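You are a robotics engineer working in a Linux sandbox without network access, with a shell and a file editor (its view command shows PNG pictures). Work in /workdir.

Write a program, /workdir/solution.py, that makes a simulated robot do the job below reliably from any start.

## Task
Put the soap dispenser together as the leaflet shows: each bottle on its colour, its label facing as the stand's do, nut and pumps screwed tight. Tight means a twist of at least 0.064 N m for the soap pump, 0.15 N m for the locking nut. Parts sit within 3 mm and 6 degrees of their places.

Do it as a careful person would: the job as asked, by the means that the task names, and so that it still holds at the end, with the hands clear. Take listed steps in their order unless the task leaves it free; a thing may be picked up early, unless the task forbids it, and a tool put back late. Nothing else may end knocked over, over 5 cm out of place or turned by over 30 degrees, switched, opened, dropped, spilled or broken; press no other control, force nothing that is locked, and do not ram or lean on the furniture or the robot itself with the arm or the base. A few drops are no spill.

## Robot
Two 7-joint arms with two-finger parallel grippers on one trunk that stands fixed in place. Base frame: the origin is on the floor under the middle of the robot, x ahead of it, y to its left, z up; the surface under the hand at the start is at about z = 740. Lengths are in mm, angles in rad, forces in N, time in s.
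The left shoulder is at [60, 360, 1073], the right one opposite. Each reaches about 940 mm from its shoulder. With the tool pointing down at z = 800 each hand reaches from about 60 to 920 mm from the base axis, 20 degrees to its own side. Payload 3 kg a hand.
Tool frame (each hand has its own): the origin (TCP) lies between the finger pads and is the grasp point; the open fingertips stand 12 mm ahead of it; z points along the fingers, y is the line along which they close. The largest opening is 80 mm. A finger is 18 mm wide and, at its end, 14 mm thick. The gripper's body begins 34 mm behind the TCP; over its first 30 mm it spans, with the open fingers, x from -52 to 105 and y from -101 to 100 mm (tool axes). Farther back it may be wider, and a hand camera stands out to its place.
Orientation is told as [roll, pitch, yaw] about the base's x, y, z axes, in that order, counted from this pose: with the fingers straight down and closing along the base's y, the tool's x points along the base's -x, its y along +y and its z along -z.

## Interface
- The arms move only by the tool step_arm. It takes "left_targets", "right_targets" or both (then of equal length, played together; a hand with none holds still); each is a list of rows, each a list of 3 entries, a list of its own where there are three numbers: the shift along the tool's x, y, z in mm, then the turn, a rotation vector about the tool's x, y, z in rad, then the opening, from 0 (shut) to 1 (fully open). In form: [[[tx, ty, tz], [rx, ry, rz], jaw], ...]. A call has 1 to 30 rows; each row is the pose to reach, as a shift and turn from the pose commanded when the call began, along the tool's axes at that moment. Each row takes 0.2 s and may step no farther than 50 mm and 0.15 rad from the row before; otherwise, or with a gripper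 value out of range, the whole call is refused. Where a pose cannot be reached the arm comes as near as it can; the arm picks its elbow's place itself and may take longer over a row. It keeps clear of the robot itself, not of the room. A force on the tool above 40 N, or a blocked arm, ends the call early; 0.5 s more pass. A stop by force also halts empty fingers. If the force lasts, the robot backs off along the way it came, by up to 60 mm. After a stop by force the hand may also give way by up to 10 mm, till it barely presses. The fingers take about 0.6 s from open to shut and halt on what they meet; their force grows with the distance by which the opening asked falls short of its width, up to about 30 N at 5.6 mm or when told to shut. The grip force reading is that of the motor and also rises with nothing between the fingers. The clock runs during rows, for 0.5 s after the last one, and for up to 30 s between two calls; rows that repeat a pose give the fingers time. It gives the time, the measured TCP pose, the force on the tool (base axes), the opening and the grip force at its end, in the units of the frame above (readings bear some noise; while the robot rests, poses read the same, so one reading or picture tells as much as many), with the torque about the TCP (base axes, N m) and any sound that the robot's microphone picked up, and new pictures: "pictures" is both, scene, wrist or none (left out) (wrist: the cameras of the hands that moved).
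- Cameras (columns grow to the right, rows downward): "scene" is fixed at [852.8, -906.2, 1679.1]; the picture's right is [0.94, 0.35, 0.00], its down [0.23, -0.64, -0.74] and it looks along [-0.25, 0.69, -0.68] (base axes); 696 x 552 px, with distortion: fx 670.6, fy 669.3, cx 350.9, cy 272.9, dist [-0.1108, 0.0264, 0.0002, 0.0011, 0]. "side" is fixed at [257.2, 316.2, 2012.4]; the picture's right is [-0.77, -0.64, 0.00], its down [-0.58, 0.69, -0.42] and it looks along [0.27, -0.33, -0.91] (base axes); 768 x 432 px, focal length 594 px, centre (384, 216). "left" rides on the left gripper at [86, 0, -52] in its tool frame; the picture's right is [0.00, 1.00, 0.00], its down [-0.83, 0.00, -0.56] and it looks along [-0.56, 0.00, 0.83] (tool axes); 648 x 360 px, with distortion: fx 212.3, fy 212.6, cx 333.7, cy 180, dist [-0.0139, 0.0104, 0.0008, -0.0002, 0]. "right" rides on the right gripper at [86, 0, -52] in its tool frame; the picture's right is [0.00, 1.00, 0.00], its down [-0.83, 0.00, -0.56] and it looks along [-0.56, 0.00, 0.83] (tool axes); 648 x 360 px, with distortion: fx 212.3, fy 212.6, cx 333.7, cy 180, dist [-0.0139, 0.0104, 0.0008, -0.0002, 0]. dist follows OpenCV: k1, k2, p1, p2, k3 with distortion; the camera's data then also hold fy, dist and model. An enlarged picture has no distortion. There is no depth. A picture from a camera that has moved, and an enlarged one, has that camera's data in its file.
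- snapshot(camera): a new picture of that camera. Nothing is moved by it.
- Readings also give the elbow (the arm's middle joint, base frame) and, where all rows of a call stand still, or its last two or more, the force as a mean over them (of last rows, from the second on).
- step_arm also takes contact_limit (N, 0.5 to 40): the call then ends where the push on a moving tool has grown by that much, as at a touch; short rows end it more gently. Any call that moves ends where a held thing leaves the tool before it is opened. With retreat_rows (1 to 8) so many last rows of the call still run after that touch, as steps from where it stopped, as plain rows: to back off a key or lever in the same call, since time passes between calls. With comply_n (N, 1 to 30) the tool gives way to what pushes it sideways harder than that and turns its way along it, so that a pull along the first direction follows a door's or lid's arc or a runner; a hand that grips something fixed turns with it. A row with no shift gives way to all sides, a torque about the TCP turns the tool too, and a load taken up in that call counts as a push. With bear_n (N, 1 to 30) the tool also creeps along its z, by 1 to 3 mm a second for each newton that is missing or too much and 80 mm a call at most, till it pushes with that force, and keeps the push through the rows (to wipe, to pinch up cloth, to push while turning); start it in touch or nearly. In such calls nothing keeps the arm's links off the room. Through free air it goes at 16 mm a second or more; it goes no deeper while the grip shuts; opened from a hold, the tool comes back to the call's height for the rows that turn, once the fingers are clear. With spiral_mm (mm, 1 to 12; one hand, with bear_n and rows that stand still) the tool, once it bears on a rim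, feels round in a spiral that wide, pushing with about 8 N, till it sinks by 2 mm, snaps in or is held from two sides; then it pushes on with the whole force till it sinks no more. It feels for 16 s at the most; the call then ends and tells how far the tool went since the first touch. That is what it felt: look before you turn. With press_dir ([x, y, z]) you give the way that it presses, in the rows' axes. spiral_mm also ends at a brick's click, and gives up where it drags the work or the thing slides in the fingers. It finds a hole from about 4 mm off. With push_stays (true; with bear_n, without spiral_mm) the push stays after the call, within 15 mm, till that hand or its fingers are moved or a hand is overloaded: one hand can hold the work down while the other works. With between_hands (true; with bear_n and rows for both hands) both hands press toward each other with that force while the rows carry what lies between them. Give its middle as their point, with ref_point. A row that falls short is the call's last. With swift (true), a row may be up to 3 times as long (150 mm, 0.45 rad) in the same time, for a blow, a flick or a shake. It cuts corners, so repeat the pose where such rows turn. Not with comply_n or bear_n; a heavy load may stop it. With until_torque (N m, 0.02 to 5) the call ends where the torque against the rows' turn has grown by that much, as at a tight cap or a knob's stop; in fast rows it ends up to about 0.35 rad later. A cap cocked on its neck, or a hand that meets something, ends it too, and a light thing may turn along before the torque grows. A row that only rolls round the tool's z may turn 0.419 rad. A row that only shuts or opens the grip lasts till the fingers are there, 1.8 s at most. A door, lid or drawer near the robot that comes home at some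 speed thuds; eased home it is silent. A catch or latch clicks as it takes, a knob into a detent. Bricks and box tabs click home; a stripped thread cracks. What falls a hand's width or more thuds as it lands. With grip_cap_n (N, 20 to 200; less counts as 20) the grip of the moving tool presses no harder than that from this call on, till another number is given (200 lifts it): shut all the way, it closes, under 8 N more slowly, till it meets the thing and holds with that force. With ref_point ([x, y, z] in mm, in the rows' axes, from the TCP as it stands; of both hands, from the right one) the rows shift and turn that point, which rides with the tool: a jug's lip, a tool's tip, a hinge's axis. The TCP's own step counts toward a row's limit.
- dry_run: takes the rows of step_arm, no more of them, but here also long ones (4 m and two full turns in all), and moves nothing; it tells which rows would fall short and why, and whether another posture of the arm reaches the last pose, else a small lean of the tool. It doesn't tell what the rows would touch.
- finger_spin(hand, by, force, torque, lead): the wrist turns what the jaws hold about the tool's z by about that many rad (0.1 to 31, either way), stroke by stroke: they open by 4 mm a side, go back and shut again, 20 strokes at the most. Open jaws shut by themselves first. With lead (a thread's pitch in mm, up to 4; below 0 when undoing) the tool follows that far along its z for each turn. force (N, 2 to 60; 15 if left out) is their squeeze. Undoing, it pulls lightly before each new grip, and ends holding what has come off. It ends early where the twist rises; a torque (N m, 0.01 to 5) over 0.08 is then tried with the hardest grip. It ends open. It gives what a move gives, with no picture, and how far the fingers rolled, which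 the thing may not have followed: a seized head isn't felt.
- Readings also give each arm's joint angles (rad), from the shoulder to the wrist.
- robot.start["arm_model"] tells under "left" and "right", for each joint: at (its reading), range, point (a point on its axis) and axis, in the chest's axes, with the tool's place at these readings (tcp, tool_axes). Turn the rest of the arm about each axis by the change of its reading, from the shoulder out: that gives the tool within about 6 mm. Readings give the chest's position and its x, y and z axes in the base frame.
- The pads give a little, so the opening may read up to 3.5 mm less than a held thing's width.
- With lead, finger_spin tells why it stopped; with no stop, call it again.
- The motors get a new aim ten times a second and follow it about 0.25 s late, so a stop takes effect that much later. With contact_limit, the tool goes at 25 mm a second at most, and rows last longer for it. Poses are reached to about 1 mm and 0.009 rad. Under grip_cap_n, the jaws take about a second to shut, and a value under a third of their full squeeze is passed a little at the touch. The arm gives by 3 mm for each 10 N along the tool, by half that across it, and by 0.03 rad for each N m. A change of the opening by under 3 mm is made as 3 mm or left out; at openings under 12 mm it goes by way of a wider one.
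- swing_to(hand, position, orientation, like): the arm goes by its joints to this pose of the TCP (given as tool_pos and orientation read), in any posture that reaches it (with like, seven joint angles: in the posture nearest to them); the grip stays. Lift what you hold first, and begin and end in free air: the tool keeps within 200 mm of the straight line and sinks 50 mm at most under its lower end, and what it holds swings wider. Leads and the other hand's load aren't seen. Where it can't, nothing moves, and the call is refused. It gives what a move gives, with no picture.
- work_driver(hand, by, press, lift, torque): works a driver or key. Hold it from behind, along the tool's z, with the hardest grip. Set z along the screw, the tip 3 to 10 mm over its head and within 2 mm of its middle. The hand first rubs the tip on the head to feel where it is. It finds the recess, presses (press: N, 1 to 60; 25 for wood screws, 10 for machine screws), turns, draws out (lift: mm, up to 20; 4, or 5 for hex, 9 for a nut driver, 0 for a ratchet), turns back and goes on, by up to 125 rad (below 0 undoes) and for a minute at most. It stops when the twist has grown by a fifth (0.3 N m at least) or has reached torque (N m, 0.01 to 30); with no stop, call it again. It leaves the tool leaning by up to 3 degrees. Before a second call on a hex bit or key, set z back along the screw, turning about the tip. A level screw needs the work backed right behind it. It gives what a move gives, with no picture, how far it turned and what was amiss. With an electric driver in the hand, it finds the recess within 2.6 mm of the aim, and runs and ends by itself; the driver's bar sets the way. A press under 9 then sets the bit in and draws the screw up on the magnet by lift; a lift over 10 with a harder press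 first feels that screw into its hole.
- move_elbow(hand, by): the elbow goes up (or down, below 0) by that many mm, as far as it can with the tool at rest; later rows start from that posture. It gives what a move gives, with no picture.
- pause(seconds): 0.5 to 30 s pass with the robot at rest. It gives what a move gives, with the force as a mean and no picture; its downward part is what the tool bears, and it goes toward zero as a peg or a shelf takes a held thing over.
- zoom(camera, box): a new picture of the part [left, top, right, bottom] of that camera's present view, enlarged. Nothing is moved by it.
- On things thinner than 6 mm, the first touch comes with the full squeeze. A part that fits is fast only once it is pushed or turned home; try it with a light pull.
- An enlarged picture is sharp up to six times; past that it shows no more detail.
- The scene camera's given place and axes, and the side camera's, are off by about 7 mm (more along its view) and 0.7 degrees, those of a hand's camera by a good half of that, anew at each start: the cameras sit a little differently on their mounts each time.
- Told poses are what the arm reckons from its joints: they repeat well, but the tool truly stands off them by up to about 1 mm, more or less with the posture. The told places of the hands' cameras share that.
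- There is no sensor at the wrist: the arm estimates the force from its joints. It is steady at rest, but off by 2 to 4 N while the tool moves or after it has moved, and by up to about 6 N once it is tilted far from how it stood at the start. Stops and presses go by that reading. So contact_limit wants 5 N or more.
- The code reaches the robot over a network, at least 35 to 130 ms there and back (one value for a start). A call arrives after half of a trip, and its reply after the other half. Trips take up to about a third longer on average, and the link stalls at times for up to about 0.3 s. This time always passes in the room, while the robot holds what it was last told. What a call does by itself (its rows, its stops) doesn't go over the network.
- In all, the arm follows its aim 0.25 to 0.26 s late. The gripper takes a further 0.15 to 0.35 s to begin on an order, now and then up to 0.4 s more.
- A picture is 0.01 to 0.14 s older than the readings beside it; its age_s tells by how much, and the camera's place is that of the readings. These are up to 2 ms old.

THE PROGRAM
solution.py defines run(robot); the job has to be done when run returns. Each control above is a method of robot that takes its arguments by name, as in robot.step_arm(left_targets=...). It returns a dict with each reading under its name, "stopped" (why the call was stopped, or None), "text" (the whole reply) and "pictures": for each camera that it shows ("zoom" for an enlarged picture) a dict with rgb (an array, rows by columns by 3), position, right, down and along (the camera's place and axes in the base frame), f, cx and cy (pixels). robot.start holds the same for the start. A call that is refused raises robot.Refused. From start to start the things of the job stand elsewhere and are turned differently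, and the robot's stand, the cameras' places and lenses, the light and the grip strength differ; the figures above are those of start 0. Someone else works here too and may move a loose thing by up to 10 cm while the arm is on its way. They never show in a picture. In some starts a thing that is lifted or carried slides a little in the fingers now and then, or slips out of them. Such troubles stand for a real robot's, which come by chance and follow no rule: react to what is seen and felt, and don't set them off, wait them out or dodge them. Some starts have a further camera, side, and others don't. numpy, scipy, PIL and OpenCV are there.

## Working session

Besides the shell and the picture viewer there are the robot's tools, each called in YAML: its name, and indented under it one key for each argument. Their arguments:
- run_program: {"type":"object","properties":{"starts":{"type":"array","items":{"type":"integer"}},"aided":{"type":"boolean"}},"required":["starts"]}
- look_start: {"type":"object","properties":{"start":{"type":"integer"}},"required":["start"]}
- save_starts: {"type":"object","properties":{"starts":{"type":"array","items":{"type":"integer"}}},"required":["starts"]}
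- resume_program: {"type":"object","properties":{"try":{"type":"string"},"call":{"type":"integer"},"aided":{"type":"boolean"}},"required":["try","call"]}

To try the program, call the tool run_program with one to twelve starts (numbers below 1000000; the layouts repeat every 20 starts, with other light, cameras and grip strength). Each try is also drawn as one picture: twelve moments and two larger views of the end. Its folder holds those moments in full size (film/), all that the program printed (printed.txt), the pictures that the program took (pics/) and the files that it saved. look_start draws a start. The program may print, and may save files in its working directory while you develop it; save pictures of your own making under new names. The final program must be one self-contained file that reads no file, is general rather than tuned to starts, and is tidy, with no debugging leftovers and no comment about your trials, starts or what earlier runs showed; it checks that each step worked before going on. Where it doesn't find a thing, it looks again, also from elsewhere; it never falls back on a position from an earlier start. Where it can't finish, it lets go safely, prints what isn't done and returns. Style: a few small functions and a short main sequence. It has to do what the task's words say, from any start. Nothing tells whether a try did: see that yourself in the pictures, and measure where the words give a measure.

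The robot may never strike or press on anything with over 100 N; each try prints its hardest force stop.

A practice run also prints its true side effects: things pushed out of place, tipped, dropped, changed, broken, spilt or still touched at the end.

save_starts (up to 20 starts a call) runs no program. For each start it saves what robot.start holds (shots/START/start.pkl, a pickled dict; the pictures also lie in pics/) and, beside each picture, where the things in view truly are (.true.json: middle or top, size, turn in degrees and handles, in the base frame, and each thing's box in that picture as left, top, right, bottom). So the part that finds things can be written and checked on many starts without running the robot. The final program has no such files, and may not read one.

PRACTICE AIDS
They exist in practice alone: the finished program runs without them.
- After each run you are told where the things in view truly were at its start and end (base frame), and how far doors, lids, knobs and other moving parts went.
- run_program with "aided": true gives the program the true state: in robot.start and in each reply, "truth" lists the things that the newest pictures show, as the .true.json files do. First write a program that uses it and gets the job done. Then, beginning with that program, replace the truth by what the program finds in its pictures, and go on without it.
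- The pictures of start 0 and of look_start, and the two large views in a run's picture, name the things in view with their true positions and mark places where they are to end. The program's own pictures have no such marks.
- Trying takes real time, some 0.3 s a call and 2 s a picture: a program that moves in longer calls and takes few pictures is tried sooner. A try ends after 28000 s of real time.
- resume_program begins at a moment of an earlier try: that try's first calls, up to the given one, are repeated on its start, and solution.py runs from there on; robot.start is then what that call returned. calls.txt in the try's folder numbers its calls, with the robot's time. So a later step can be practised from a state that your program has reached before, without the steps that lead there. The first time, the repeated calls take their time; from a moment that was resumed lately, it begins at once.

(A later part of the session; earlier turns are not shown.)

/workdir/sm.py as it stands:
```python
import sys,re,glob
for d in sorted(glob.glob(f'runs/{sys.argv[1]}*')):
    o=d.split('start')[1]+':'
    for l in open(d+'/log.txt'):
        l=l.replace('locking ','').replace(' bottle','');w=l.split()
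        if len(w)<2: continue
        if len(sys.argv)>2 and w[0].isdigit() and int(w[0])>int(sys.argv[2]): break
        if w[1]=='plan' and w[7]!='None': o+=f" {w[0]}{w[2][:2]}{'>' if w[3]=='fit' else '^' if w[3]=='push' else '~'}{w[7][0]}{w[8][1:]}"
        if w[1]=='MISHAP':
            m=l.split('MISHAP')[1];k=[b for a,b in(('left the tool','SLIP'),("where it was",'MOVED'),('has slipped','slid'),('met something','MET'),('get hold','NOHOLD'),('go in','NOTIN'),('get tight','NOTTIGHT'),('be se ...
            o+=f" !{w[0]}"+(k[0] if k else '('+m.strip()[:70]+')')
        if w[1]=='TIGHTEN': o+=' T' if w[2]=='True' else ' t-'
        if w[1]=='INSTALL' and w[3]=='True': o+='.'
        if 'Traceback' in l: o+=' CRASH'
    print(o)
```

run_program:
  starts: [124,125,126,127,128,129,130,131,132,133,134,135]

```text
start 124: the program ran to its end; ended at 742 s after 528 calls; force stops 0; side effects: none; picture: runs/045_start124/film.png
truly, at the start (base frame, mm): yellow dispenser bottle middle [659.0, 220.0, 811.0], turned 171.0 degrees; blue dispenser bottle middle [657.0, 152.0, 811.0], turned -110.0 degrees; green dispenser bottle middle [748.0, 226.0, 811.0], turned -83.0 degrees; locking bar middle [535.0, -40.0, 758.0], turned -90.0 degrees; soap pump middle [482.0, -263.0, 764.0], turned 99.0 degrees; soap pump middle [696.0, -211.0, 764.0], turned 89.0 degrees; soap pump middle [725.0, -323.0, 754.0], turned 39.0 degrees; locking nut middle [642.0, -323.0, 759.0], turned -112.0 degrees; dispenser work board middle [625.0, -40.0, 784.0], turned -90.0 degrees; dispenser stand middle [655.0, -40.0, 813.0], turned -90.0 degrees
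truly, at the end (base frame, mm): yellow dispenser bottle middle [655.0, 21.0, 821.0], turned -92.0 degrees; blue dispenser bottle middle [655.0, -41.0, 821.0], turned -92.0 degrees; green dispenser bottle middle [655.0, -103.0, 821.0], turned -92.0 degrees; locking bar middle [656.0, -40.0, 857.0], turned -90.0 degrees; soap pump middle [651.0, 21.0, 850.0], turned -86.0 degrees; soap pump middle [651.0, -103.0, 850.0], turned -92.0 degrees; soap pump middle [651.0, -41.0, 850.0], turned -91.0 degrees; locking nut middle [655.0, -159.0, 873.0], turned -100.0 degrees
truly, parts that move: iron heat dial turns from 0 (shut) to 270 (open) degrees: 0 at the start, 0 to 0 on the way, 0 at the end
The dispenser is assembled.
t 741.8 calls 528 mishaps 0

start 125: the program ran to its end; ended at 706 s after 510 calls; force stops 0; side effects: none; picture: runs/045_start125/film.png
truly, at the start (base frame, mm): yellow dispenser bottle middle [670.0, 379.0, 761.0], turned 103.0 degrees; blue dispenser bottle middle [521.0, 288.0, 811.0], turned 83.0 degrees; green dispenser bottle middle [651.0, 294.0, 811.0], turned -17.0 degrees; locking bar middle [513.0, -20.0, 758.0], turned -70.0 degrees; soap pump middle [617.0, -266.0, 764.0], turned -112.0 degrees; soap pump middle [493.0, -247.0, 764.0], turned 157.0 degrees; soap pump middle [787.0, -284.0, 753.0], turned -47.0 degrees; locking nut middle [460.0, -187.0, 748.0], turned -168.0 degrees; dispenser work board middle [625.0, 10.0, 784.0], turned -90.0 degrees; dispenser stand middle [655.0, 10.0, 813.0], turned -90.0 degrees; soap dispenser leaflet middle [903.0, -13.0, 873.0], turned -90.0 degrees
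truly, at the end (base frame, mm): yellow dispenser bottle middle [655.0, 72.0, 821.0], turned -92.0 degrees; blue dispenser bottle middle [655.0, 10.0, 821.0], turned -92.0 degrees; green dispenser bottle middle [655.0, -52.0, 821.0], turned -92.0 degrees; locking bar middle [654.0, 10.0, 857.0], turned -90.0 degrees; soap pump middle [651.0, -52.0, 850.0], turned -91.0 degrees; soap pump middle [651.0, 72.0, 850.0], turned -87.0 degrees; soap pump middle [651.0, 9.0, 850.0], turned -85.0 degrees; locking nut middle [655.0, -108.0, 873.0], turned -153.0 degrees
The dispenser is assembled.
t 705.9 calls 510 mishaps 0

start 126: the program ran to its end; ended at 747 s after 529 calls; force stops 0; side effects: none; picture: runs/045_start126/film.png
truly, at the start (base frame, mm): yellow dispenser bottle middle [486.0, 229.0, 811.0], turned -170.0 degrees; blue dispenser bottle middle [382.0, 57.0, 761.0], turned 66.0 degrees; green dispenser bottle middle [753.0, 211.0, 811.0], turned -145.0 degrees; locking bar middle [535.0, 10.0, 758.0], turned -90.0 degrees; soap pump middle [724.0, -148.0, 764.0], turned 108.0 degrees; soap pump middle [575.0, -227.0, 812.0], turned -157.0 degrees; soap pump middle [464.0, -258.0, 764.0], turned 127.0 degrees; locking nut middle [464.0, -96.0, 754.0], turned -171.0 degrees; dispenser work board middle [625.0, 10.0, 784.0], turned -90.0 degrees; dispenser stand middle [655.0, 10.0, 813.0], turned -90.0 degrees
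truly, at the end (base frame, mm): yellow dispenser bottle middle [655.0, 72.0, 821.0], turned -91.0 degrees; blue dispenser bottle middle [655.0, 10.0, 821.0], turned -91.0 degrees; green dispenser bottle middle [655.0, -52.0, 821.0], turned -92.0 degrees; locking bar middle [655.0, 10.0, 857.0], turned -90.0 degrees; soap pump middle [651.0, -52.0, 850.0], turned -95.0 degrees; soap pump middle [651.0, 10.0, 850.0], turned -89.0 degrees; soap pump middle [651.0, 72.0, 850.0], turned -87.0 degrees; locking nut middle [655.0, -108.0, 873.0], turned -64.0 degrees
The dispenser is assembled.
t 746.7 calls 529 mishaps 2

start 127: the program ran to its end; ended at 894 s after 590 calls; force stops 0; side effects: none; picture: runs/045_start127/film.png
truly, at the start (base frame, mm): yellow dispenser bottle middle [638.0, 361.0, 811.0], turned 51.0 degrees; blue dispenser bottle middle [815.0, 396.0, 811.0], turned -38.0 degrees; green dispenser bottle middle [526.0, 337.0, 811.0], turned 47.0 degrees; locking bar middle [585.0, 110.0, 758.0], turned -90.0 degrees; soap pump middle [772.0, -81.0, 812.0], turned 166.0 degrees; soap pump middle [489.0, 3.0, 752.0], turned 157.0 degrees; soap pump middle [747.0, -171.0, 764.0], turned -103.0 degrees; locking nut middle [790.0, 13.0, 759.0], turned -172.0 degrees; dispenser stand middle [705.0, 110.0, 813.0], turned -90.0 degrees
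truly, at the end (base frame, mm): yellow dispenser bottle middle [705.0, 172.0, 821.0], turned -92.0 degrees; blue dispenser bottle middle [705.0, 110.0, 821.0], turned -92.0 degrees; green dispenser bottle middle [705.0, 48.0, 821.0], turned -92.0 degrees; locking bar middle [704.0, 110.0, 857.0], turned -90.0 degrees; soap pump middle [701.0, 172.0, 850.0], turned -92.0 degrees; soap pump middle [701.0, 109.0, 850.0], turned -83.0 degrees; soap pump middle [701.0, 48.0, 850.0], turned -94.0 degrees; locking nut middle [705.0, -8.0, 873.0], turned 121.0 degrees
truly, parts that move: iron heat dial turns from 0 (shut) to 270 (open) degrees: 0 at the start, 0 to 0 on the way, 0 at the end
The dispenser is assembled.
t 894.2 calls 590 mishaps 2

start 128: the program ran to its end; ended at 416 s after 304 calls; force stops 1, the hardest at 40 N; side effects: none; picture: runs/045_start128/film.png
truly, at the start (base frame, mm): yellow dispenser bottle middle [561.0, 248.0, 811.0], turned -1.0 degrees; blue dispenser bottle middle [671.0, 241.0, 811.0], turned 94.0 degrees; green dispenser bottle middle [521.0, 180.0, 811.0], turned 112.0 degrees; locking bar middle [506.0, -82.0, 758.0], turned 116.0 degrees; soap pump middle [812.0, -142.0, 754.0], turned 57.0 degrees; soap pump middle [581.0, -328.0, 764.0], turned 110.0 degrees; soap pump middle [629.0, -238.0, 812.0], turned 11.0 degrees; locking nut middle [788.0, -283.0, 748.0], turned 49.0 degrees; dispenser work board middle [625.0, -40.0, 784.0], turned -90.0 degrees; soap dispenser leaflet middle [899.0, 71.0, 873.0], turned -91.0 degrees; dispenser stand middle [655.0, -40.0, 813.0], turned -90.0 degrees
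truly, at the end (base frame, mm): yellow dispenser bottle middle [639.0, 320.0, 761.0], turned -86.0 degrees; blue dispenser bottle middle [746.0, 228.0, 772.0], turned 76.0 degrees; green dispenser bottle middle [521.0, 180.0, 811.0], turned 112.0 degrees; locking bar middle [506.0, -82.0, 758.0], turned 116.0 degrees; soap pump middle [812.0, -142.0, 754.0], turned 57.0 degrees; soap pump middle [581.0, -328.0, 764.0], turned 109.0 degrees; soap pump middle [629.0, -234.0, 812.0], turned 11.0 degrees; locking nut middle [788.0, -283.0, 748.0], turned 49.0 degrees
Stopped at the yellow bottle: the hand met something on its way to the yellow bottle. Not fitted: yellow bottle, blue bottle, green bottle, locking bar, locking nut, pump, pump, pump.
t 415.9 calls 304 mishaps 10

start 129: the program ran to its end; ended at 748 s after 517 calls; force stops 0; side effects: none; picture: runs/045_start129/film.png
truly, at the start (base frame, mm): yellow dispenser bottle middle [388.0, 152.0, 761.0], turned 104.0 degrees; blue dispenser bottle middle [670.0, 309.0, 811.0], turned 50.0 degrees; green dispenser bottle middle [697.0, 239.0, 811.0], turned -30.0 degrees; locking bar middle [535.0, 60.0, 758.0], turned -90.0 degrees; soap pump middle [657.0, -334.0, 753.0], turned -105.0 degrees; soap pump middle [569.0, -330.0, 753.0], turned -112.0 degrees; soap pump middle [780.0, 121.0, 756.0], turned 7.0 degrees; locking nut middle [464.0, -166.0, 752.0], turned -84.0 degrees; dispenser work board middle [625.0, 60.0, 784.0], turned -90.0 degrees; dispenser stand middle [655.0, 60.0, 813.0], turned -90.0 degrees
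truly, at the end (base frame, mm): yellow dispenser bottle middle [655.0, 122.0, 821.0], turned -92.0 degrees; blue dispenser bottle middle [654.0, 60.0, 821.0], turned -92.0 degrees; green dispenser bottle middle [654.0, -2.0, 821.0], turned -92.0 degrees; locking bar middle [655.0, 60.0, 857.0], turned -90.0 degrees; soap pump middle [651.0, 60.0, 850.0], turned -95.0 degrees; soap pump middle [651.0, 121.0, 850.0], turned -80.0 degrees; soap pump middle [650.0, -2.0, 850.0], turned -92.0 degrees; locking nut middle [654.0, -58.0, 873.0], turned -40.0 degrees
The dispenser is assembled.
t 747.6 calls 517 mishaps 1

start 130: the program ran to its end; ended at 696 s after 502 calls; force stops 0; side effects: none; picture: runs/045_start130/film.png
truly, at the start (base frame, mm): yellow dispenser bottle middle [506.0, 333.0, 811.0], turned -121.0 degrees; blue dispenser bottle middle [661.0, 337.0, 811.0], turned -161.0 degrees; green dispenser bottle middle [737.0, 321.0, 811.0], turned -154.0 degrees; locking bar middle [513.0, 106.0, 758.0], turned 75.0 degrees; soap pump middle [764.0, -231.0, 756.0], turned 94.0 degrees; soap pump middle [612.0, -215.0, 764.0], turned -110.0 degrees; soap pump middle [695.0, -197.0, 764.0], turned 77.0 degrees; locking nut middle [464.0, -140.0, 754.0], turned 136.0 degrees; dispenser stand middle [655.0, 60.0, 813.0], turned -90.0 degrees; dispenser work board middle [625.0, 60.0, 784.0], turned -90.0 degrees
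truly, at the end (base frame, mm): yellow dispenser bottle middle [655.0, 122.0, 821.0], turned -92.0 degrees; blue dispenser bottle middle [654.0, 60.0, 821.0], turned -92.0 degrees; green dispenser bottle middle [654.0, -2.0, 821.0], turned -92.0 degrees; locking bar middle [654.0, 61.0, 857.0], turned 90.0 degrees; soap pump middle [650.0, -2.0, 850.0], turned -91.0 degrees; soap pump middle [651.0, 122.0, 850.0], turned -91.0 degrees; soap pump middle [651.0, 60.0, 850.0], turned -93.0 degrees; locking nut middle [654.0, -58.0, 873.0], turned 160.0 degrees
truly, parts that move: iron heat dial turns from 0 (shut) to 270 (open) degrees: 0 at the start, 0 to 0 on the way, 0 at the end
The dispenser is assembled.
t 696.2 calls 502 mishaps 0

start 131: the program ran to its end; ended at 752 s after 553 calls; force stops 0; side effects: none; picture: runs/045_start131/film.png
truly, at the start (base frame, mm): yellow dispenser bottle middle [592.0, 375.0, 811.0], turned -6.0 degrees; blue dispenser bottle middle [750.0, 497.0, 761.0], turned 139.0 degrees; green dispenser bottle middle [751.0, 237.0, 811.0], turned -96.0 degrees; locking bar middle [505.0, 136.0, 758.0], turned -113.0 degrees; soap pump middle [484.0, -29.0, 764.0], turned 44.0 degrees; soap pump middle [753.0, 59.0, 764.0], turned 163.0 degrees; soap pump middle [757.0, -80.0, 774.0], turned -4.0 degrees; locking nut middle [665.0, -149.0, 759.0], turned -154.0 degrees; dispenser stand middle [655.0, 110.0, 813.0], turned -90.0 degrees; dispenser work board middle [625.0, 110.0, 784.0], turned -90.0 degrees
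truly, at the end (base frame, mm): yellow dispenser bottle middle [655.0, 172.0, 821.0], turned -92.0 degrees; blue dispenser bottle middle [655.0, 110.0, 821.0], turned -92.0 degrees; green dispenser bottle middle [655.0, 48.0, 821.0], turned -92.0 degrees; locking bar middle [656.0, 109.0, 857.0], turned -90.0 degrees; soap pump middle [652.0, 172.0, 850.0], turned -92.0 degrees; soap pump middle [652.0, 110.0, 850.0], turned -94.0 degrees; soap pump middle [652.0, 48.0, 850.0], turned -92.0 degrees; locking nut middle [656.0, -8.0, 873.0], turned 174.0 degrees
truly, parts that move: iron heat dial turns from 0 (shut) to 270 (open) degrees: 0 at the start, 0 to 0 on the way, 0 at the end
The dispenser is assembled.
t 752.1 calls 553 mishaps 2

start 132: the program ran to its end; ended at 968 s after 662 calls; force stops 2, the hardest at 40 N; side effects: none; picture: runs/045_start132/film.png
truly, at the start (base frame, mm): yellow dispenser bottle middle [534.0, 193.0, 811.0], turned -152.0 degrees; blue dispenser bottle middle [810.0, 17.0, 811.0], turned 99.0 degrees; green dispenser bottle middle [680.0, 235.0, 811.0], turned -169.0 degrees; locking bar middle [585.0, -40.0, 758.0], turned -90.0 degrees; soap pump middle [534.0, -292.0, 764.0], turned 173.0 degrees; soap pump middle [710.0, -228.0, 766.0], turned 104.0 degrees; soap pump middle [637.0, -317.0, 764.0], turned -118.0 degrees; locking nut middle [703.0, -303.0, 759.0], turned -149.0 degrees; dispenser stand middle [705.0, -40.0, 813.0], turned -90.0 degrees; dispenser work board middle [675.0, -40.0, 784.0], turned -90.0 degrees; soap dispenser leaflet middle [950.0, -59.0, 873.0], turned -90.0 degrees
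truly, at the end (base frame, mm): yellow dispenser bottle middle [704.0, 21.0, 821.0], turned -90.0 degrees; blue dispenser bottle middle [705.0, -40.0, 821.0], turned -92.0 degrees; green dispenser bottle middle [705.0, -102.0, 821.0], turned -92.0 degrees; locking bar middle [704.0, -39.0, 857.0], turned -90.0 degrees; soap pump middle [701.0, 21.0, 850.0], turned -87.0 degrees; soap pump middle [701.0, -102.0, 850.0], turned -91.0 degrees; soap pump middle [701.0, -40.0, 850.0], turned -91.0 degrees; locking nut middle [705.0, -158.0, 873.0], turned -177.0 degrees
The dispenser is assembled.
t 968.1 calls 662 mishaps 3

start 133: the program ran to its end; ended at 694 s after 492 calls; force stops 0; side effects: none; picture: runs/045_start133/film.png
truly, at the start (base frame, mm): yellow dispenser bottle middle [555.0, 425.0, 761.0], turned 65.0 degrees; blue dispenser bottle middle [521.0, 274.0, 811.0], turned 163.0 degrees; green dispenser bottle middle [753.0, 300.0, 811.0], turned 16.0 degrees; locking bar middle [535.0, 60.0, 758.0], turned -90.0 degrees; soap pump middle [874.0, -282.0, 753.0], turned -60.0 degrees; soap pump middle [459.0, 56.0, 752.0], turned -168.0 degrees; soap pump middle [515.0, -271.0, 753.0], turned 68.0 degrees; locking nut middle [459.0, -54.0, 748.0], turned -95.0 degrees; dispenser work board middle [625.0, 60.0, 784.0], turned -90.0 degrees; dispenser stand middle [655.0, 60.0, 813.0], turned -90.0 degrees
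truly, at the end (base frame, mm): yellow dispenser bottle middle [654.0, 122.0, 821.0], turned -93.0 degrees; blue dispenser bottle middle [653.0, 60.0, 821.0], turned -93.0 degrees; green dispenser bottle middle [652.0, -2.0, 821.0], turned -93.0 degrees; locking bar middle [653.0, 60.0, 857.0], turned -91.0 degrees; soap pump middle [650.0, 60.0, 850.0], turned -91.0 degrees; soap pump middle [649.0, -2.0, 850.0], turned -92.0 degrees; soap pump middle [651.0, 122.0, 850.0], turned -93.0 degrees; locking nut middle [652.0, -58.0, 873.0], turned -69.0 degrees
truly, parts that move: iron heat dial turns from 0 (shut) to 270 (open) degrees: 0 at the start, 0 to 0 on the way, 0 at the end
The dispenser is assembled.
t 693.9 calls 492 mishaps 1

start 134: the program ran to its end; ended at 829 s after 561 calls; force stops 0; side effects: none; picture: runs/045_start134/film.png
truly, at the start (base frame, mm): yellow dispenser bottle middle [591.0, 304.0, 811.0], turned 89.0 degrees; blue dispenser bottle middle [555.0, 232.0, 811.0], turned -115.0 degrees; green dispenser bottle middle [765.0, 340.0, 811.0], turned 131.0 degrees; locking bar middle [561.0, 23.0, 758.0], turned 93.0 degrees; soap pump middle [754.0, -245.0, 754.0], turned 92.0 degrees; soap pump middle [642.0, -198.0, 764.0], turned 63.0 degrees; soap pump middle [735.0, -47.0, 762.0], turned 73.0 degrees; locking nut middle [481.0, -31.0, 759.0], turned 175.0 degrees; dispenser work board middle [625.0, 60.0, 784.0], turned -90.0 degrees; dispenser stand middle [655.0, 60.0, 813.0], turned -90.0 degrees
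truly, at the end (base frame, mm): yellow dispenser bottle middle [655.0, 121.0, 821.0], turned -92.0 degrees; blue dispenser bottle middle [654.0, 59.0, 821.0], turned -93.0 degrees; green dispenser bottle middle [654.0, -3.0, 821.0], turned -92.0 degrees; locking bar middle [653.0, 60.0, 857.0], turned 89.0 degrees; soap pump middle [651.0, 122.0, 850.0], turned -92.0 degrees; soap pump middle [651.0, 60.0, 850.0], turned -92.0 degrees; soap pump middle [650.0, -2.0, 850.0], turned -94.0 degrees; locking nut middle [653.0, -59.0, 873.0], turned 176.0 degrees
truly, parts that move: iron heat dial turns from 0 (shut) to 270 (open) degrees: 0 at the start, 0 to 0 on the way, 0 at the end
The dispenser is assembled.
t 828.5 calls 561 mishaps 1

start 135: the program ran to its end; ended at 740 s after 485 calls; force stops 0; side effects: none; picture: runs/045_start135/film.png
truly, at the start (base frame, mm): yellow dispenser bottle middle [721.0, 252.0, 811.0], turned -37.0 degrees; blue dispenser bottle middle [750.0, 147.0, 811.0], turned -108.0 degrees; green dispenser bottle middle [658.0, 387.0, 761.0], turned 82.0 degrees; locking bar middle [550.0, 31.0, 758.0], turned 101.0 degrees; soap pump middle [664.0, -332.0, 753.0], turned 76.0 degrees; soap pump middle [782.0, -273.0, 754.0], turned -17.0 degrees; soap pump middle [585.0, -258.0, 764.0], turned 86.0 degrees; locking nut middle [462.0, -269.0, 753.0], turned -79.0 degrees; dispenser work board middle [625.0, 10.0, 784.0], turned -90.0 degrees; dispenser stand middle [655.0, 10.0, 813.0], turned -90.0 degrees; soap dispenser leaflet middle [894.0, 87.0, 873.0], turned -88.0 degrees
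truly, at the end (base frame, mm): yellow dispenser bottle middle [654.0, 72.0, 821.0], turned -92.0 degrees; blue dispenser bottle middle [654.0, 10.0, 821.0], turned -93.0 degrees; green dispenser bottle middle [653.0, -53.0, 821.0], turned -93.0 degrees; locking bar middle [654.0, 10.0, 857.0], turned 90.0 degrees; soap pump middle [651.0, 72.0, 850.0], turned -92.0 degrees; soap pump middle [650.0, 9.0, 850.0], turned -87.0 degrees; soap pump middle [650.0, -53.0, 850.0], turned -90.0 degrees; locking nut middle [653.0, -109.0, 873.0], turned -13.0 degrees
truly, parts that move: iron heat dial turns from 0 (shut) to 270 (open) degrees: 0 at the start, 0 to 0 on the way, 0 at the end
The dispenser is assembled.
t 739.6 calls 485 mishaps 0
```

```bash
cd /workdir && cat lg.sh && python3 sm.py 045 | cut -c1-220 | head -60; ./lg.sh 045_start128 0 420 200 | head -120
```

```text
#!/bin/bash
# lg.sh run_start t0 t1 [width]
awk -v a=$2 -v b=$3 '$1>=a && $1<=b' /workdir/runs/$1/log.txt | tr -s ' ' | sed 's/; the commanded pose is now the measured one//; s/\[ /[/g; s/ \]/]/g; s/locking //; s/stops so far[^N]*N//; s/the force on the tool changed by as much as was asked/TOUCH/; s/ bottle//' | cut -c1-${4:-170}
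124: 83ye>l42. 122bl>l42. 156gr>l42. 188ba>r52. 222nu>r24 T. 360pu~l30 397pu>l30 T. 488pu~r41 525pu>r30 t- T. 624pu~r41 656pu>r30 t- T.
125: 40ye>l42. 100bl>l42. 134gr>l42. 166ba>l52. 193nu>r24 T. 335pu~l30 373pu>l30 T. 460pu~r41 496pu>r30 T. 584pu~r41 615pu>r30 t- T.
126: 42ye>r42. 98bl~r42 132bl>r42. 169gr>l42. 208ba>r52 !232SLIP 255ba>l52. 286nu>l24 T. 421pu>r30 T. 525pu>r30 !530MOVED 549pu>r30 T. 645pu>r30 t- T.
127: 42nu~l24 102ye>l42. 138bl>l42. 171gr>l42. 204ba>l52. 234nu>l24 !252SLIP 278nu>l24 T. 469pu>r30 !481MOVED 496pu~r5 532pu>l30 T. 624pu~l5 656pu>r30 t- T. 760pu~r41 798pu>r30 t- T.
128: 40ye>l42 !79SLIP 96ye~l42 !113MET 138ye~l42 !156MET 183ye~l42 !197MET 221ye~l42 !236MET 260ye~l42 !280MET 307ye~l42 !326MET 354ye~l42 !368MET 393ye~l42 !408MET !412MET
129: 73pu~l41 114ye>r42 !128MOVED 153ye>r42. 199bl>l42. 240gr>l42. 273ba>l52. 302nu>l24 T. 446pu>l30 t- T. 548pu>r30 t- T. 642pu>l30 T.
130: 36ye>l42. 90bl>l42. 124gr>l42. 159ba>r52. 195nu>l24 T. 342pu~r41 379pu>r30 T. 470pu~r41 500pu>r30 T. 578pu~r41 610pu>r30 T.
131: 36pu~l41 93pu~r30 !133MOVED 154ye>l42. 191bl>l42. 227gr>l42. 259ba>l52. 288nu>r24 !300MOVED 316nu>r24 T. 454pu~l30 492pu>l30 T. 579pu>r30 T. 660pu>l30 T.
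132: 38pu~r45 88ye>l42. 124bl~r42 159bl>r42 !176SLIP 200bl~r42 242bl>r42. 276gr>l42. 313ba>r52 !333(stopped in row 1 (right hand): the force on the tool passed its limit ) 354ba>l52. 390nu>r24 T. 600pu~r30 630pu>r30 !646
133: 37ye>l42. 97bl>l42 !113SLIP 140bl>r42. 182gr>l42. 220ba>l52. 249nu>l24 T. 394pu>r30 T. 490pu>r30 T. 579pu~r41 608pu>r30 T.
134: 86ba~r52 129pu~r13 !161MOVED 183ye>l42. 227bl>l42. 262gr>l42. 298ba>r52. 335nu>r24 T. 507pu~r41 539pu>r30 T. 626pu~r41 658pu>r30 T. 738pu>r30 T.
135: 38ye>l42. 94bl>l42. 126gr~l42 160gr>l42. 197ba>l52. 226nu>l24 T. 441pu>r30 T. 532pu>r30 T. 622pu~r41 653pu>r30 t- T.
3 . 1 r swing 0 [329.3 -559.9 1080.4] e [-0.7 0.1 0.4] F [1.3 0.2 -0.6] Tz 0.16 w 80.1 g0 j7 -1.1
5 . 2 l swing 0 [487.6 60.3 1106.2] e [0.6 0.2 -0.2] F [0.4 0.1 1.] Tz -0.1 w 80.1 g0 j7 0.6
6 . 4 l swing 0 [461.3 18.1 1106.5] e [0.2 -0. 0.1] F [0. -0.5 1.5] Tz -0.02 w 80.1 g0 j7 0.7
9 . 11 l swing 0 [540. 218.5 1105.8] e [-0.4 0.1 -0.6] F [0. -0.4 1.3] Tz -0.1 w 80.1 g0 j7 0.3
13 . 18 l swing 0 [673.1 352. 1107.] e [0.2 0. 0.6] F [-0.1 -0.5 0.5] Tz -0.11 w 80.1 g0 j7 -1.6
16 . 25 l swing 0 [608. 114.3 1107.] e [-0. 0.2 0.6] F [0. 0.2 1.8] Tz 0.04 w 80.1 g0 j7 -2.5
20 . 32 l swing 0 [643.8 -18.1 995.9] e [-0.3 0. -0.5] F [-0.4 -0.8 1.1] Tz 0.02 w 80.1 g0 j7 -1.0
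22 . 35 l swing 0 [585.7 376. 1094.] e [0.3 -0.8 0.] F [-0.7 1.3 1.8] Tz -0.08 w 80.1 g0 j7 -1.1
24 . 36 l swing 0 [330.1 559. 1079.8] e [0.1 -1. -0.2] F [1. 1.4 2.9] Tz -0.08 w 80.1 g0 j7 -1.1
27 . 37 r swing 0 [460.6 -101.6 1108.7] e [-0. 0.3 0.4] F [0.2 -1.2 -0.1] Tz 0.29 w 80.1 g0 j7 0.6
30 . 44 r swing 0 [541.3 -301.8 1108.4] e [0. -0.2 0.1] F [0.1 -0.1 -0.5] Tz 0.14 w 80.1 g0 j7 0.1
34 . 51 r swing 0 [675.9 -434.9 1108.1] e [0.2 -0.1 -0.2] F [-1. -0.1 -0.4] Tz 0.09 w 80.1 g0 j7 -1.7
36 . 58 r swing 0 [609.4 -196. 1107.9] e [-0.4 0.3 -0.4] F [-0.1 -2. 0.] Tz 0.07 w 80.1 g0 j7 -2.7
40 . 65 r swing 0 [644.4 -64.2 998.5] e [-0.2 0.7 0.2] F [-0.3 0.1 0.3] Tz 0.3 w 80.1 g0 j7 -1.1
40 calibrate [655.6 -40.2 750.6] tilt0 yaw0 d[1.4 0.9 0.] r[-0. 0. -0.2] 0.76 [array([-1.2, 2.6, 1.4]), array([-1.6, -1.1, 3.1])] 10
40 pads [0.14, -1.78, -0.5] 0.41
40 pads [0.86, 0.64, 0.31] 0.43
40 calibrate [655.5 -40.1 750.6] tilt0 yaw0 d[-0.1 0.1 0.] r[-0. 0. 0.] 0.75 [array([-1. , 0.3, 1.1]), array([-0.7, -0.2, 3.3])] 10
40 spot leaflet True 0.47 [809.7 71.9 756.1] tilt30 yaw-1 cpu 1.4
40 spot bar True 0.65 [518.1 -76.5 765.8] tilt0 yaw26 cpu 2.5
40 spot yellow True 0.31 [561.3 248. 800.6] tilt0 yaw-180 cpu 1.2
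40 spot blue True 0.48 [671.9 241.4 800.7] tilt0 yaw96 cpu 1.1
40 spot green True 0.44 [521.4 180. 800.7] tilt0 yaw-68 cpu 1.3
40 spot nut True 0.46 [788.5 -283.3 748.5] tilt5 yaw0 cpu 2.0
40 spot pump True 0.65 [832.5 -159. 755.1] tilt91 yaw-129 cpu 1.6
40 spot pump True 0.41 [607.6 -322.8 765.6] tilt90 yaw108 cpu 1.6
40 spot pump True 0.4 [628.6 -234.5 839.7] tilt1 yaw89 cpu 1.6
40 orient [561.3 248. 800.6] tilt0 yaw90 sure 1.50
40 orient [671.9 241.4 800.7] tilt0 yaw-174 sure 0.66
40 orient [521.4 180. 800.7] tilt0 yaw-158 sure 1.38
40 orient [518.1 -76.5 765.8] tilt0 yaw26 sure 1.00
40 orient [788.5 -283.3 748.5] tilt5 yaw0 sure 0.90
40 orient [832.5 -159. 755.1] tilt91 yaw-123 sure 1.00
40 orient [607.6 -322.8 765.6] tilt90 yaw-70 sure 1.00
40 orient [628.6 -234.5 839.7] tilt1 yaw101 sure 1.00
40 plan yellow fit 1 cpu 0.1 left w42 tilt0>0 off[0. 0. 0. 0. 0. 0.] cost 3.9 to [655.5 21.9 811.] tilt0 yaw0
62 . 68 l step_ 1 [329.9 559.9 1079.8] e [-0.1 -0.1 -0.2] F [-2.3 0.6 1.3] Tz -0.04 w 51.0 g0 j7 -1.1
64 . 69 r swing 0 [558.9 -402.6 1084.8] e [-0.2 -0.2 0.3] F [0.7 -0.6 -0.4] Tz 0.03 w 80.1 g0 j7 -1.1
66 . 70 r swing 0 [329.3 -559.6 1079.5] e [-0.7 0.4 -0.5] F [0.3 0. 0.9] Tz 0.22 w 80.1 g0 j7 -1.1
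68 . 71 l swing 0 [560.8 247.8 946.9] e [-0.5 -0.4 -0.3] F [-0.8 0.6 2.3] Tz 0.04 w 51.0 g0 j7 0.2
68 refit close_in yellow v [53] share 0.64 [561.1 248.3 800.6] tilt0 yaw89 d[-0.2 0.3 -0.] r[0.3 0.1 -1.] 
70 . 73 l step_ 6 [561.1 247.9 889.7] e [0. -0.4 0.1] F [1.1 -1.2 1.8] Tz -0.04 w 51.0 g0 j7 0.2
70 refit close_in yellow v [53, 54] share 0.66 [561. 248.2 800.6] tilt0 yaw89 d[-0.1 -0.1 0.] r[-0. 0. 0.1] 
71 . 75 l step_ 1 [561.1 248.2 889.5] e [0.1 0. -0.1] F [1.3 -1.6 1.1] Tz -0.07 w 51.0 g0 j7 0.2
73 . 76 l step_ 9 contact_limit [561.2 248.1 845.] e [0.2 -0.1 0.4] F [-0.8 -1.1 2.2] Tz -0.05 w 51.0 g0 j7 0.2
75 . 77 l step_ 1 [561. 248.1 844.8] e [-0. -0.1 0.2] F [-0.4 -0.7 2.1] Tz -0.06 w 42.1 g44 j7 0.2
76 . 78 l step_ 1 [560.9 248.3 853.4] e [-0.1 0.1 -0.2] F [-1.1 0.6 0.5] Tz 0.09 w 42.1 g44 j7 0.2
77 . 79 l step_ 3 [560.9 248.2 889.5] e [-0.1 0. -0.1] F [0. -0.9 0.5] Tz -0.08 w 42.1 g44 j7 0.2
79 . 80 l step_ 5 [561.1 248.5 1011.6] e [0.1 0.3 -17.8] F [0.1 -0.7 0.5] Tz -0.17 w 6.8 g0 j7 0.2 heard: thud stopped in row 5 (left hand): the held thing left the tool
79 MISHAP stopped in row 5 (left hand): the held thing left the tool
79 . 81 l step_ 1 [561.2 248.7 1011.3] e [0.1 0.2 -0.3] F [0. -0.5 1.4] Tz -0.16 w 0.0 g33 j7 0.2
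80 . 82 l step_ 1 [561.2 248.7 1011.3] e [0.1 0.2 -0.3] F [0. -0.5 1.1] Tz -0.17 w 9.9 g0 j7 0.2
81 . 83 l step_ 1 [561.2 248.7 1011.3] e [0.1 0.2 -0.3] F [-0.2 -0.5 1.2] Tz -0.17 w 9.9 g0 j7 0.2
81 SEARCH yellow
83 . 84 l swing 0 [482.1 168.1 1066.7] e [0.1 0.5 0.3] F [-0.5 -0.7 1.6] Tz -0.04 w 9.9 g0 j7 1.2
86 . 87 l swing 0 [459.2 297.9 1066.1] e [0.1 0.1 -0.3] F [0. 1.2 2.] Tz 0.02 w 9.9 g0 j7 -0.3
89 . 90 l swing 0 [575.6 360.7 1066.2] e [0.1 0.1 -0.2] F [0.7 -0.8 0.6] Tz -0.08 w 9.9 g0 j7 -1.7
92 . 93 l swing 0 [671.9 269.9 1066.5] e [0.1 -0.1 0.1] F [0.2 0.2 2.8] Tz -0.12 w 9.9 g0 j7 -2.8
94 . 96 l swing 0 [631.8 196.6 1166.5] e [0.8 -0.1 0.2] F [-0.7 -0.5 1.5] Tz -0.23 w 9.9 g0 j7 -3.1
96 . 97 l swing 0 [616. 150.1 1067.1] e [-0.1 0.1 0.7] F [-1.6 -0.4 1.2] Tz -0.12 w 9.9 g0 j7 -3.4
96 spot yellow True 0.34 [626.9 318.9 762.] tilt89 yaw9 cpu 1.2
96 orient [626.9 318.9 762.] tilt89 yaw9 sure 0.95
96 plan yellow fit 1 cpu 0.1 None
96 plan yellow stage 48 cpu 0.9 left w42 tilt45>45 off[-1.7 1.3 -0.8 5.2 0.8 -5.3] cost 12.6 to [635.4 399.9 790.] tilt0 yaw-86
100 . 100 l step_ 1 [616.1 150.3 1066.1] e [-0. 0.3 -0.3] F [-1.2 -1. 2.] Tz -0.1 w 57.7 g0 j7 -3.4
106 . 101 l swing 0 [671.2 323.8 949.6] e [-0.1 0.3 0.1] F [-1.2 -0.5 2.2] Tz -0.18 w 57.7 g0 j7 0.2
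106 refit close_in yellow v [65] share 0.68 [628.1 317.9 763.] tilt92 yaw-112 d[1.2 -1.1 1.] r[-3.4 2.4 0.4] 
110 . 103 l step_ 15 [672.2 322.8 809.] e [-0.4 -0.1 0.1] F [0.3 0.2 2.8] Tz -0.02 w 57.7 g0 j7 0.2
110 refit close_in yellow v [65, 66] share 0.57 [628.9 317.9 762.2] tilt90 yaw-87 d[0.8 0. -0.8] r[-1.8 -1.6 0.4] 
111 . 105 l step_ 1 [672.6 322.9 808.4] e [-0.6 -0.3 -0.5] F [-1.7 0.3 1.8] Tz 0.0 w 57.7 g0 j7 0.2
113 . 106 l step_ 9 contact_limit [673.5 323.6 773.6] e [0.3 0.4 9.5] F [-0.6 -0.2 5.6] Tz -0.19 w 57.7 g0 j7 0.2 stopped in row 9 (left hand): TOUCH; the commanded pose now lies on the row's line, as
113 MISHAP the hand met something on its way to the yellow
114 . 107 l step_ 1 [673.5 323.6 773.6] e [0. 0. 0.] F [-0.9 0. 6.4] Tz -0.19 w 57.7 g0 j7 0.2
115 . 108 l step_ 1 [673.5 323.6 773.6] e [0. 0. 0.] F [-0.8 0. 6.3] Tz -0.17 w 57.7 g0 j7 0.2
116 . 109 l step_ 4 [673.6 323.3 818.2] e [0.1 -0.3 -0.4] F [-1.7 -1.4 2.9] Tz -0.29 w 57.7 g0 j7 0.2
118 . 110 l step_ 5 [673.5 323.9 952.8] e [0. 0.3 0.1] F [-1.5 0.3 3.3] Tz -0.21 w 57.7 g0 j7 0.2
118 SEARCH yellow
121 . 111 l swing 0 [549.7 236.7 1065.9] e [-0.4 -0.3 -0.5] F [0. 1.1 1.1] Tz -0.18 w 57.7 g0 j7 1.0
124 . 114 l swing 0 [526.9 366.7 1066.5] e [-0.3 -0.5 0.1] F [-0.2 0.3 2.2] Tz -0.1 w 57.7 g0 j7 -0.5
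127 . 117 l swing 0 [643.4 429.5 1065.6] e [-0.2 -0.5 -0.8] F [-0.3 0. 3.1] Tz -0.13 w 57.7 g0 j7 -1.8
129 . 120 l swing 0 [740.2 339.2 1066.7] e [0.3 -0.1 0.3] F [-0.7 -1. 1.9] Tz -0.14 w 57.7 g0 j7 -2.9
134 . 123 l swing 0 [703.9 288.4 1166.1] e [0. 0.2 -0.2] F [-0.4 0.3 1.2] Tz -0.16 w 57.7 g0 j7 -0.5
138 . 124 l swing 0 [684.7 219.4 1066.5] e [0.5 0. 0.1] F [-1. 1.2 2.1] Tz -0.07 w 57.7 g0 j7 1.9
138 spot yellow True 0.32 [628.2 318.9 761.9] tilt91 yaw162 cpu 1.3
138 orient [628.2 318.9 761.9] tilt91 yaw162 sure 0.95
138 plan yellow fit 1 cpu 0.2 None
138 plan yellow stage 48 cpu 1.0 left w42 tilt34>55 off[2.9 -6.4 1.2 -7.3 2. -8.] cost 17.4 to [515.4 399.9 790.] tilt0 yaw125
141 . 127 l step_ 1 [684.7 219.4 1066.4] e [0.5 0. 0.] F [-1. 1.4 2.2] Tz -0.05 w 68.9 g0 j7 1.9
148 . 128 l swing 0 [671.7 328.5 954.8] e [0.2 -0.2 0.3] F [0.3 0.6 2.4] Tz -0.02 w 68.9 g0 j7 -2.9
148 refit close_in yellow v [77] share 0.64 [629.9 319.7 762.1] tilt89 yaw-16 d[1.7 0.8 0.2] r[-0.7 -2.2 0.7] 
152 . 130 l step_ 15 [673.1 330. 808.3] e [0. 0. -0.3] F [0.1 0.9 3.8] Tz -0.14 w 68.9 g0 j7 -2.9
152 refit close_in yellow v [77, 78] share 0.58 [628.9 319.5 761.1] tilt90 yaw87 d[-1. -0.2 -1.1] r[0.6 1.2 -0.4] 
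153 . 132 l step_ 1 [672.1 329.1 809.1] e [-0. -0.4 0.5] F [1.3 -0.2 3.6] Tz -0.08 w 68.9 g0 j7 -2.9
156 . 133 l step_ 10 contact_limit [671.7 329.5 768.9] e [-0.4 -0. 7.2] F [-2.9 -1. 3.3] Tz -0.26 w 68.9 g0 j7 -2.9 stopped in row 10 (left hand): TOUCH; the commanded pose now lies on the row's line,
156 MISHAP the hand met something on its way to the yellow
157 . 134 l step_ 1 [671.8 329.4 769.1] e [0.1 -0.1 0.2] F [-2.4 -1.1 2.7] Tz -0.21 w 68.9 g0 j7 -2.9
158 . 135 l step_ 1 [671.8 329.4 769.1] e [0.1 -0.1 0.2] F [-2.8 -1.1 2.9] Tz -0.2 w 68.9 g0 j7 -2.9
159 . 136 l step_ 3 [672.2 329.4 814.3] e [0.5 -0.1 0.4] F [-2.2 -0.5 2.4] Tz -0.1 w 68.9 g0 j7 -2.9
160 . 137 l step_ 5 [672.8 329.8 952.2] e [1.1 0.3 0.2] F [-1.3 -0.2 3.] Tz -0.14 w 68.9 g0 j7 -2.8
160 SEARCH yellow
166 . 138 l swing 0 [549.8 238.2 1066.2] e [-0.3 -0.3 -0.2] F [-1. -0.3 1.7] Tz 0.1 w 68.9 g0 j7 1.0
170 . 141 l swing 0 [526.8 369.1 1066.8] e [-0.4 0.4 0.4] F [0. -0.2 2.4] Tz -0.09 w 68.9 g0 j7 -0.5
172 . 144 l swing 0 [643.9 432.8 1066.] e [0.3 1.3 -0.4] F [-0.7 0.6 1.3] Tz -0.13 w 68.9 g0 j7 -1.8
175 . 147 l swing 0 [739.8 340.6 1066.3] e [-0.1 -0.3 -0.1] F [-0.6 -0.6 3.1] Tz 0.08 w 68.9 g0 j7 -2.9
179 . 150 l swing 0 [704.3 289.7 1166.4] e [0.4 -0.3 -0.2] F [-0.7 0.3 3.1] Tz -0.07 w 68.9 g0 j7 -0.5
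183 . 151 l swing 0 [683.5 221.3 1066.7] e [-0.7 0.4 0.3] F [0. -0.2 2.3] Tz -0.01 w 68.9 g0 j7 1.9
183 spot yellow True 0.33 [628.3 318.7 761.6] tilt91 yaw162 cpu 1.3
183 orient [628.3 318.7 761.6] tilt91 yaw162 sure 0.95
183 plan yellow fit 1 cpu 0.2 None
183 plan yellow stage 48 cpu 1.1 left w42 tilt45>45 off[-1.1 7. -0.9 4.9 -0.7 -3.9] cost 21.2 to [635.4 399.9 790.] tilt0 yaw-85
187 . 154 l step_ 1 [683.8 221. 1066.5] e [-0.4 0.1 0.1] F [-0.1 0.2 2.2] Tz 0.0 w 68.9 g0 j7 1.9
190 . 155 l swing 0 [671.5 329.2 950.3] e [-0.4 0. 0.5] F [-1.4 -1.2 1.3] Tz -0.29 w 68.9 g0 j7 0.2
190 refit close_in yellow v [89] share 0.69 [628.1 319.9 763.] tilt91 yaw111 d[-0.2 1.1 1.3] r[3.8 0.9 -0.3] 
194 . 157 l step_ 14 [671.5 329.9 810.6] e [-0.2 -0. 0.4] F [-1.2 -1.1 3.2] Tz -0.25 w 68.9 g0 j7 0.2
194 refit close_in yellow v [89, 90] share 0.66 [628.4 320. 762.8] tilt91 yaw109 d[0.3 0.1 -0.2] r[-0.1 -0.2 -0.1] 
195 . 159 l step_ 1 [672.1 330.1 809.7] e [0. 0.2 -0.5] F [-2.1 -1.4 3.4] Tz -0.19 w 68.9 g0 j7 0.2
197 . 160 l step_ 10 contact_limit [672.5 330. 783.8] e [0.4 0.1 18.6] F [-1.4 0. 2.4] Tz -0.27 w 68.9 g0 j7 0.2 stopped in row 8 (left hand): TOUCH; the commanded pose now lies on the row's line, as 
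197 MISHAP the hand met something on its way to the yellow
198 . 161 l step_ 1 [673. 329.8 784.1] e [0.5 -0.2 0.3] F [-0.2 -0.7 3.] Tz -0.31 w 68.9 g0 j7 0.2
198 . 162 l step_ 1 [672.9 329.8 784.] e [0.4 -0.2 0.2] F [0. -0.5 3.4] Tz -0.27 w 68.9 g0 j7 0.2
```

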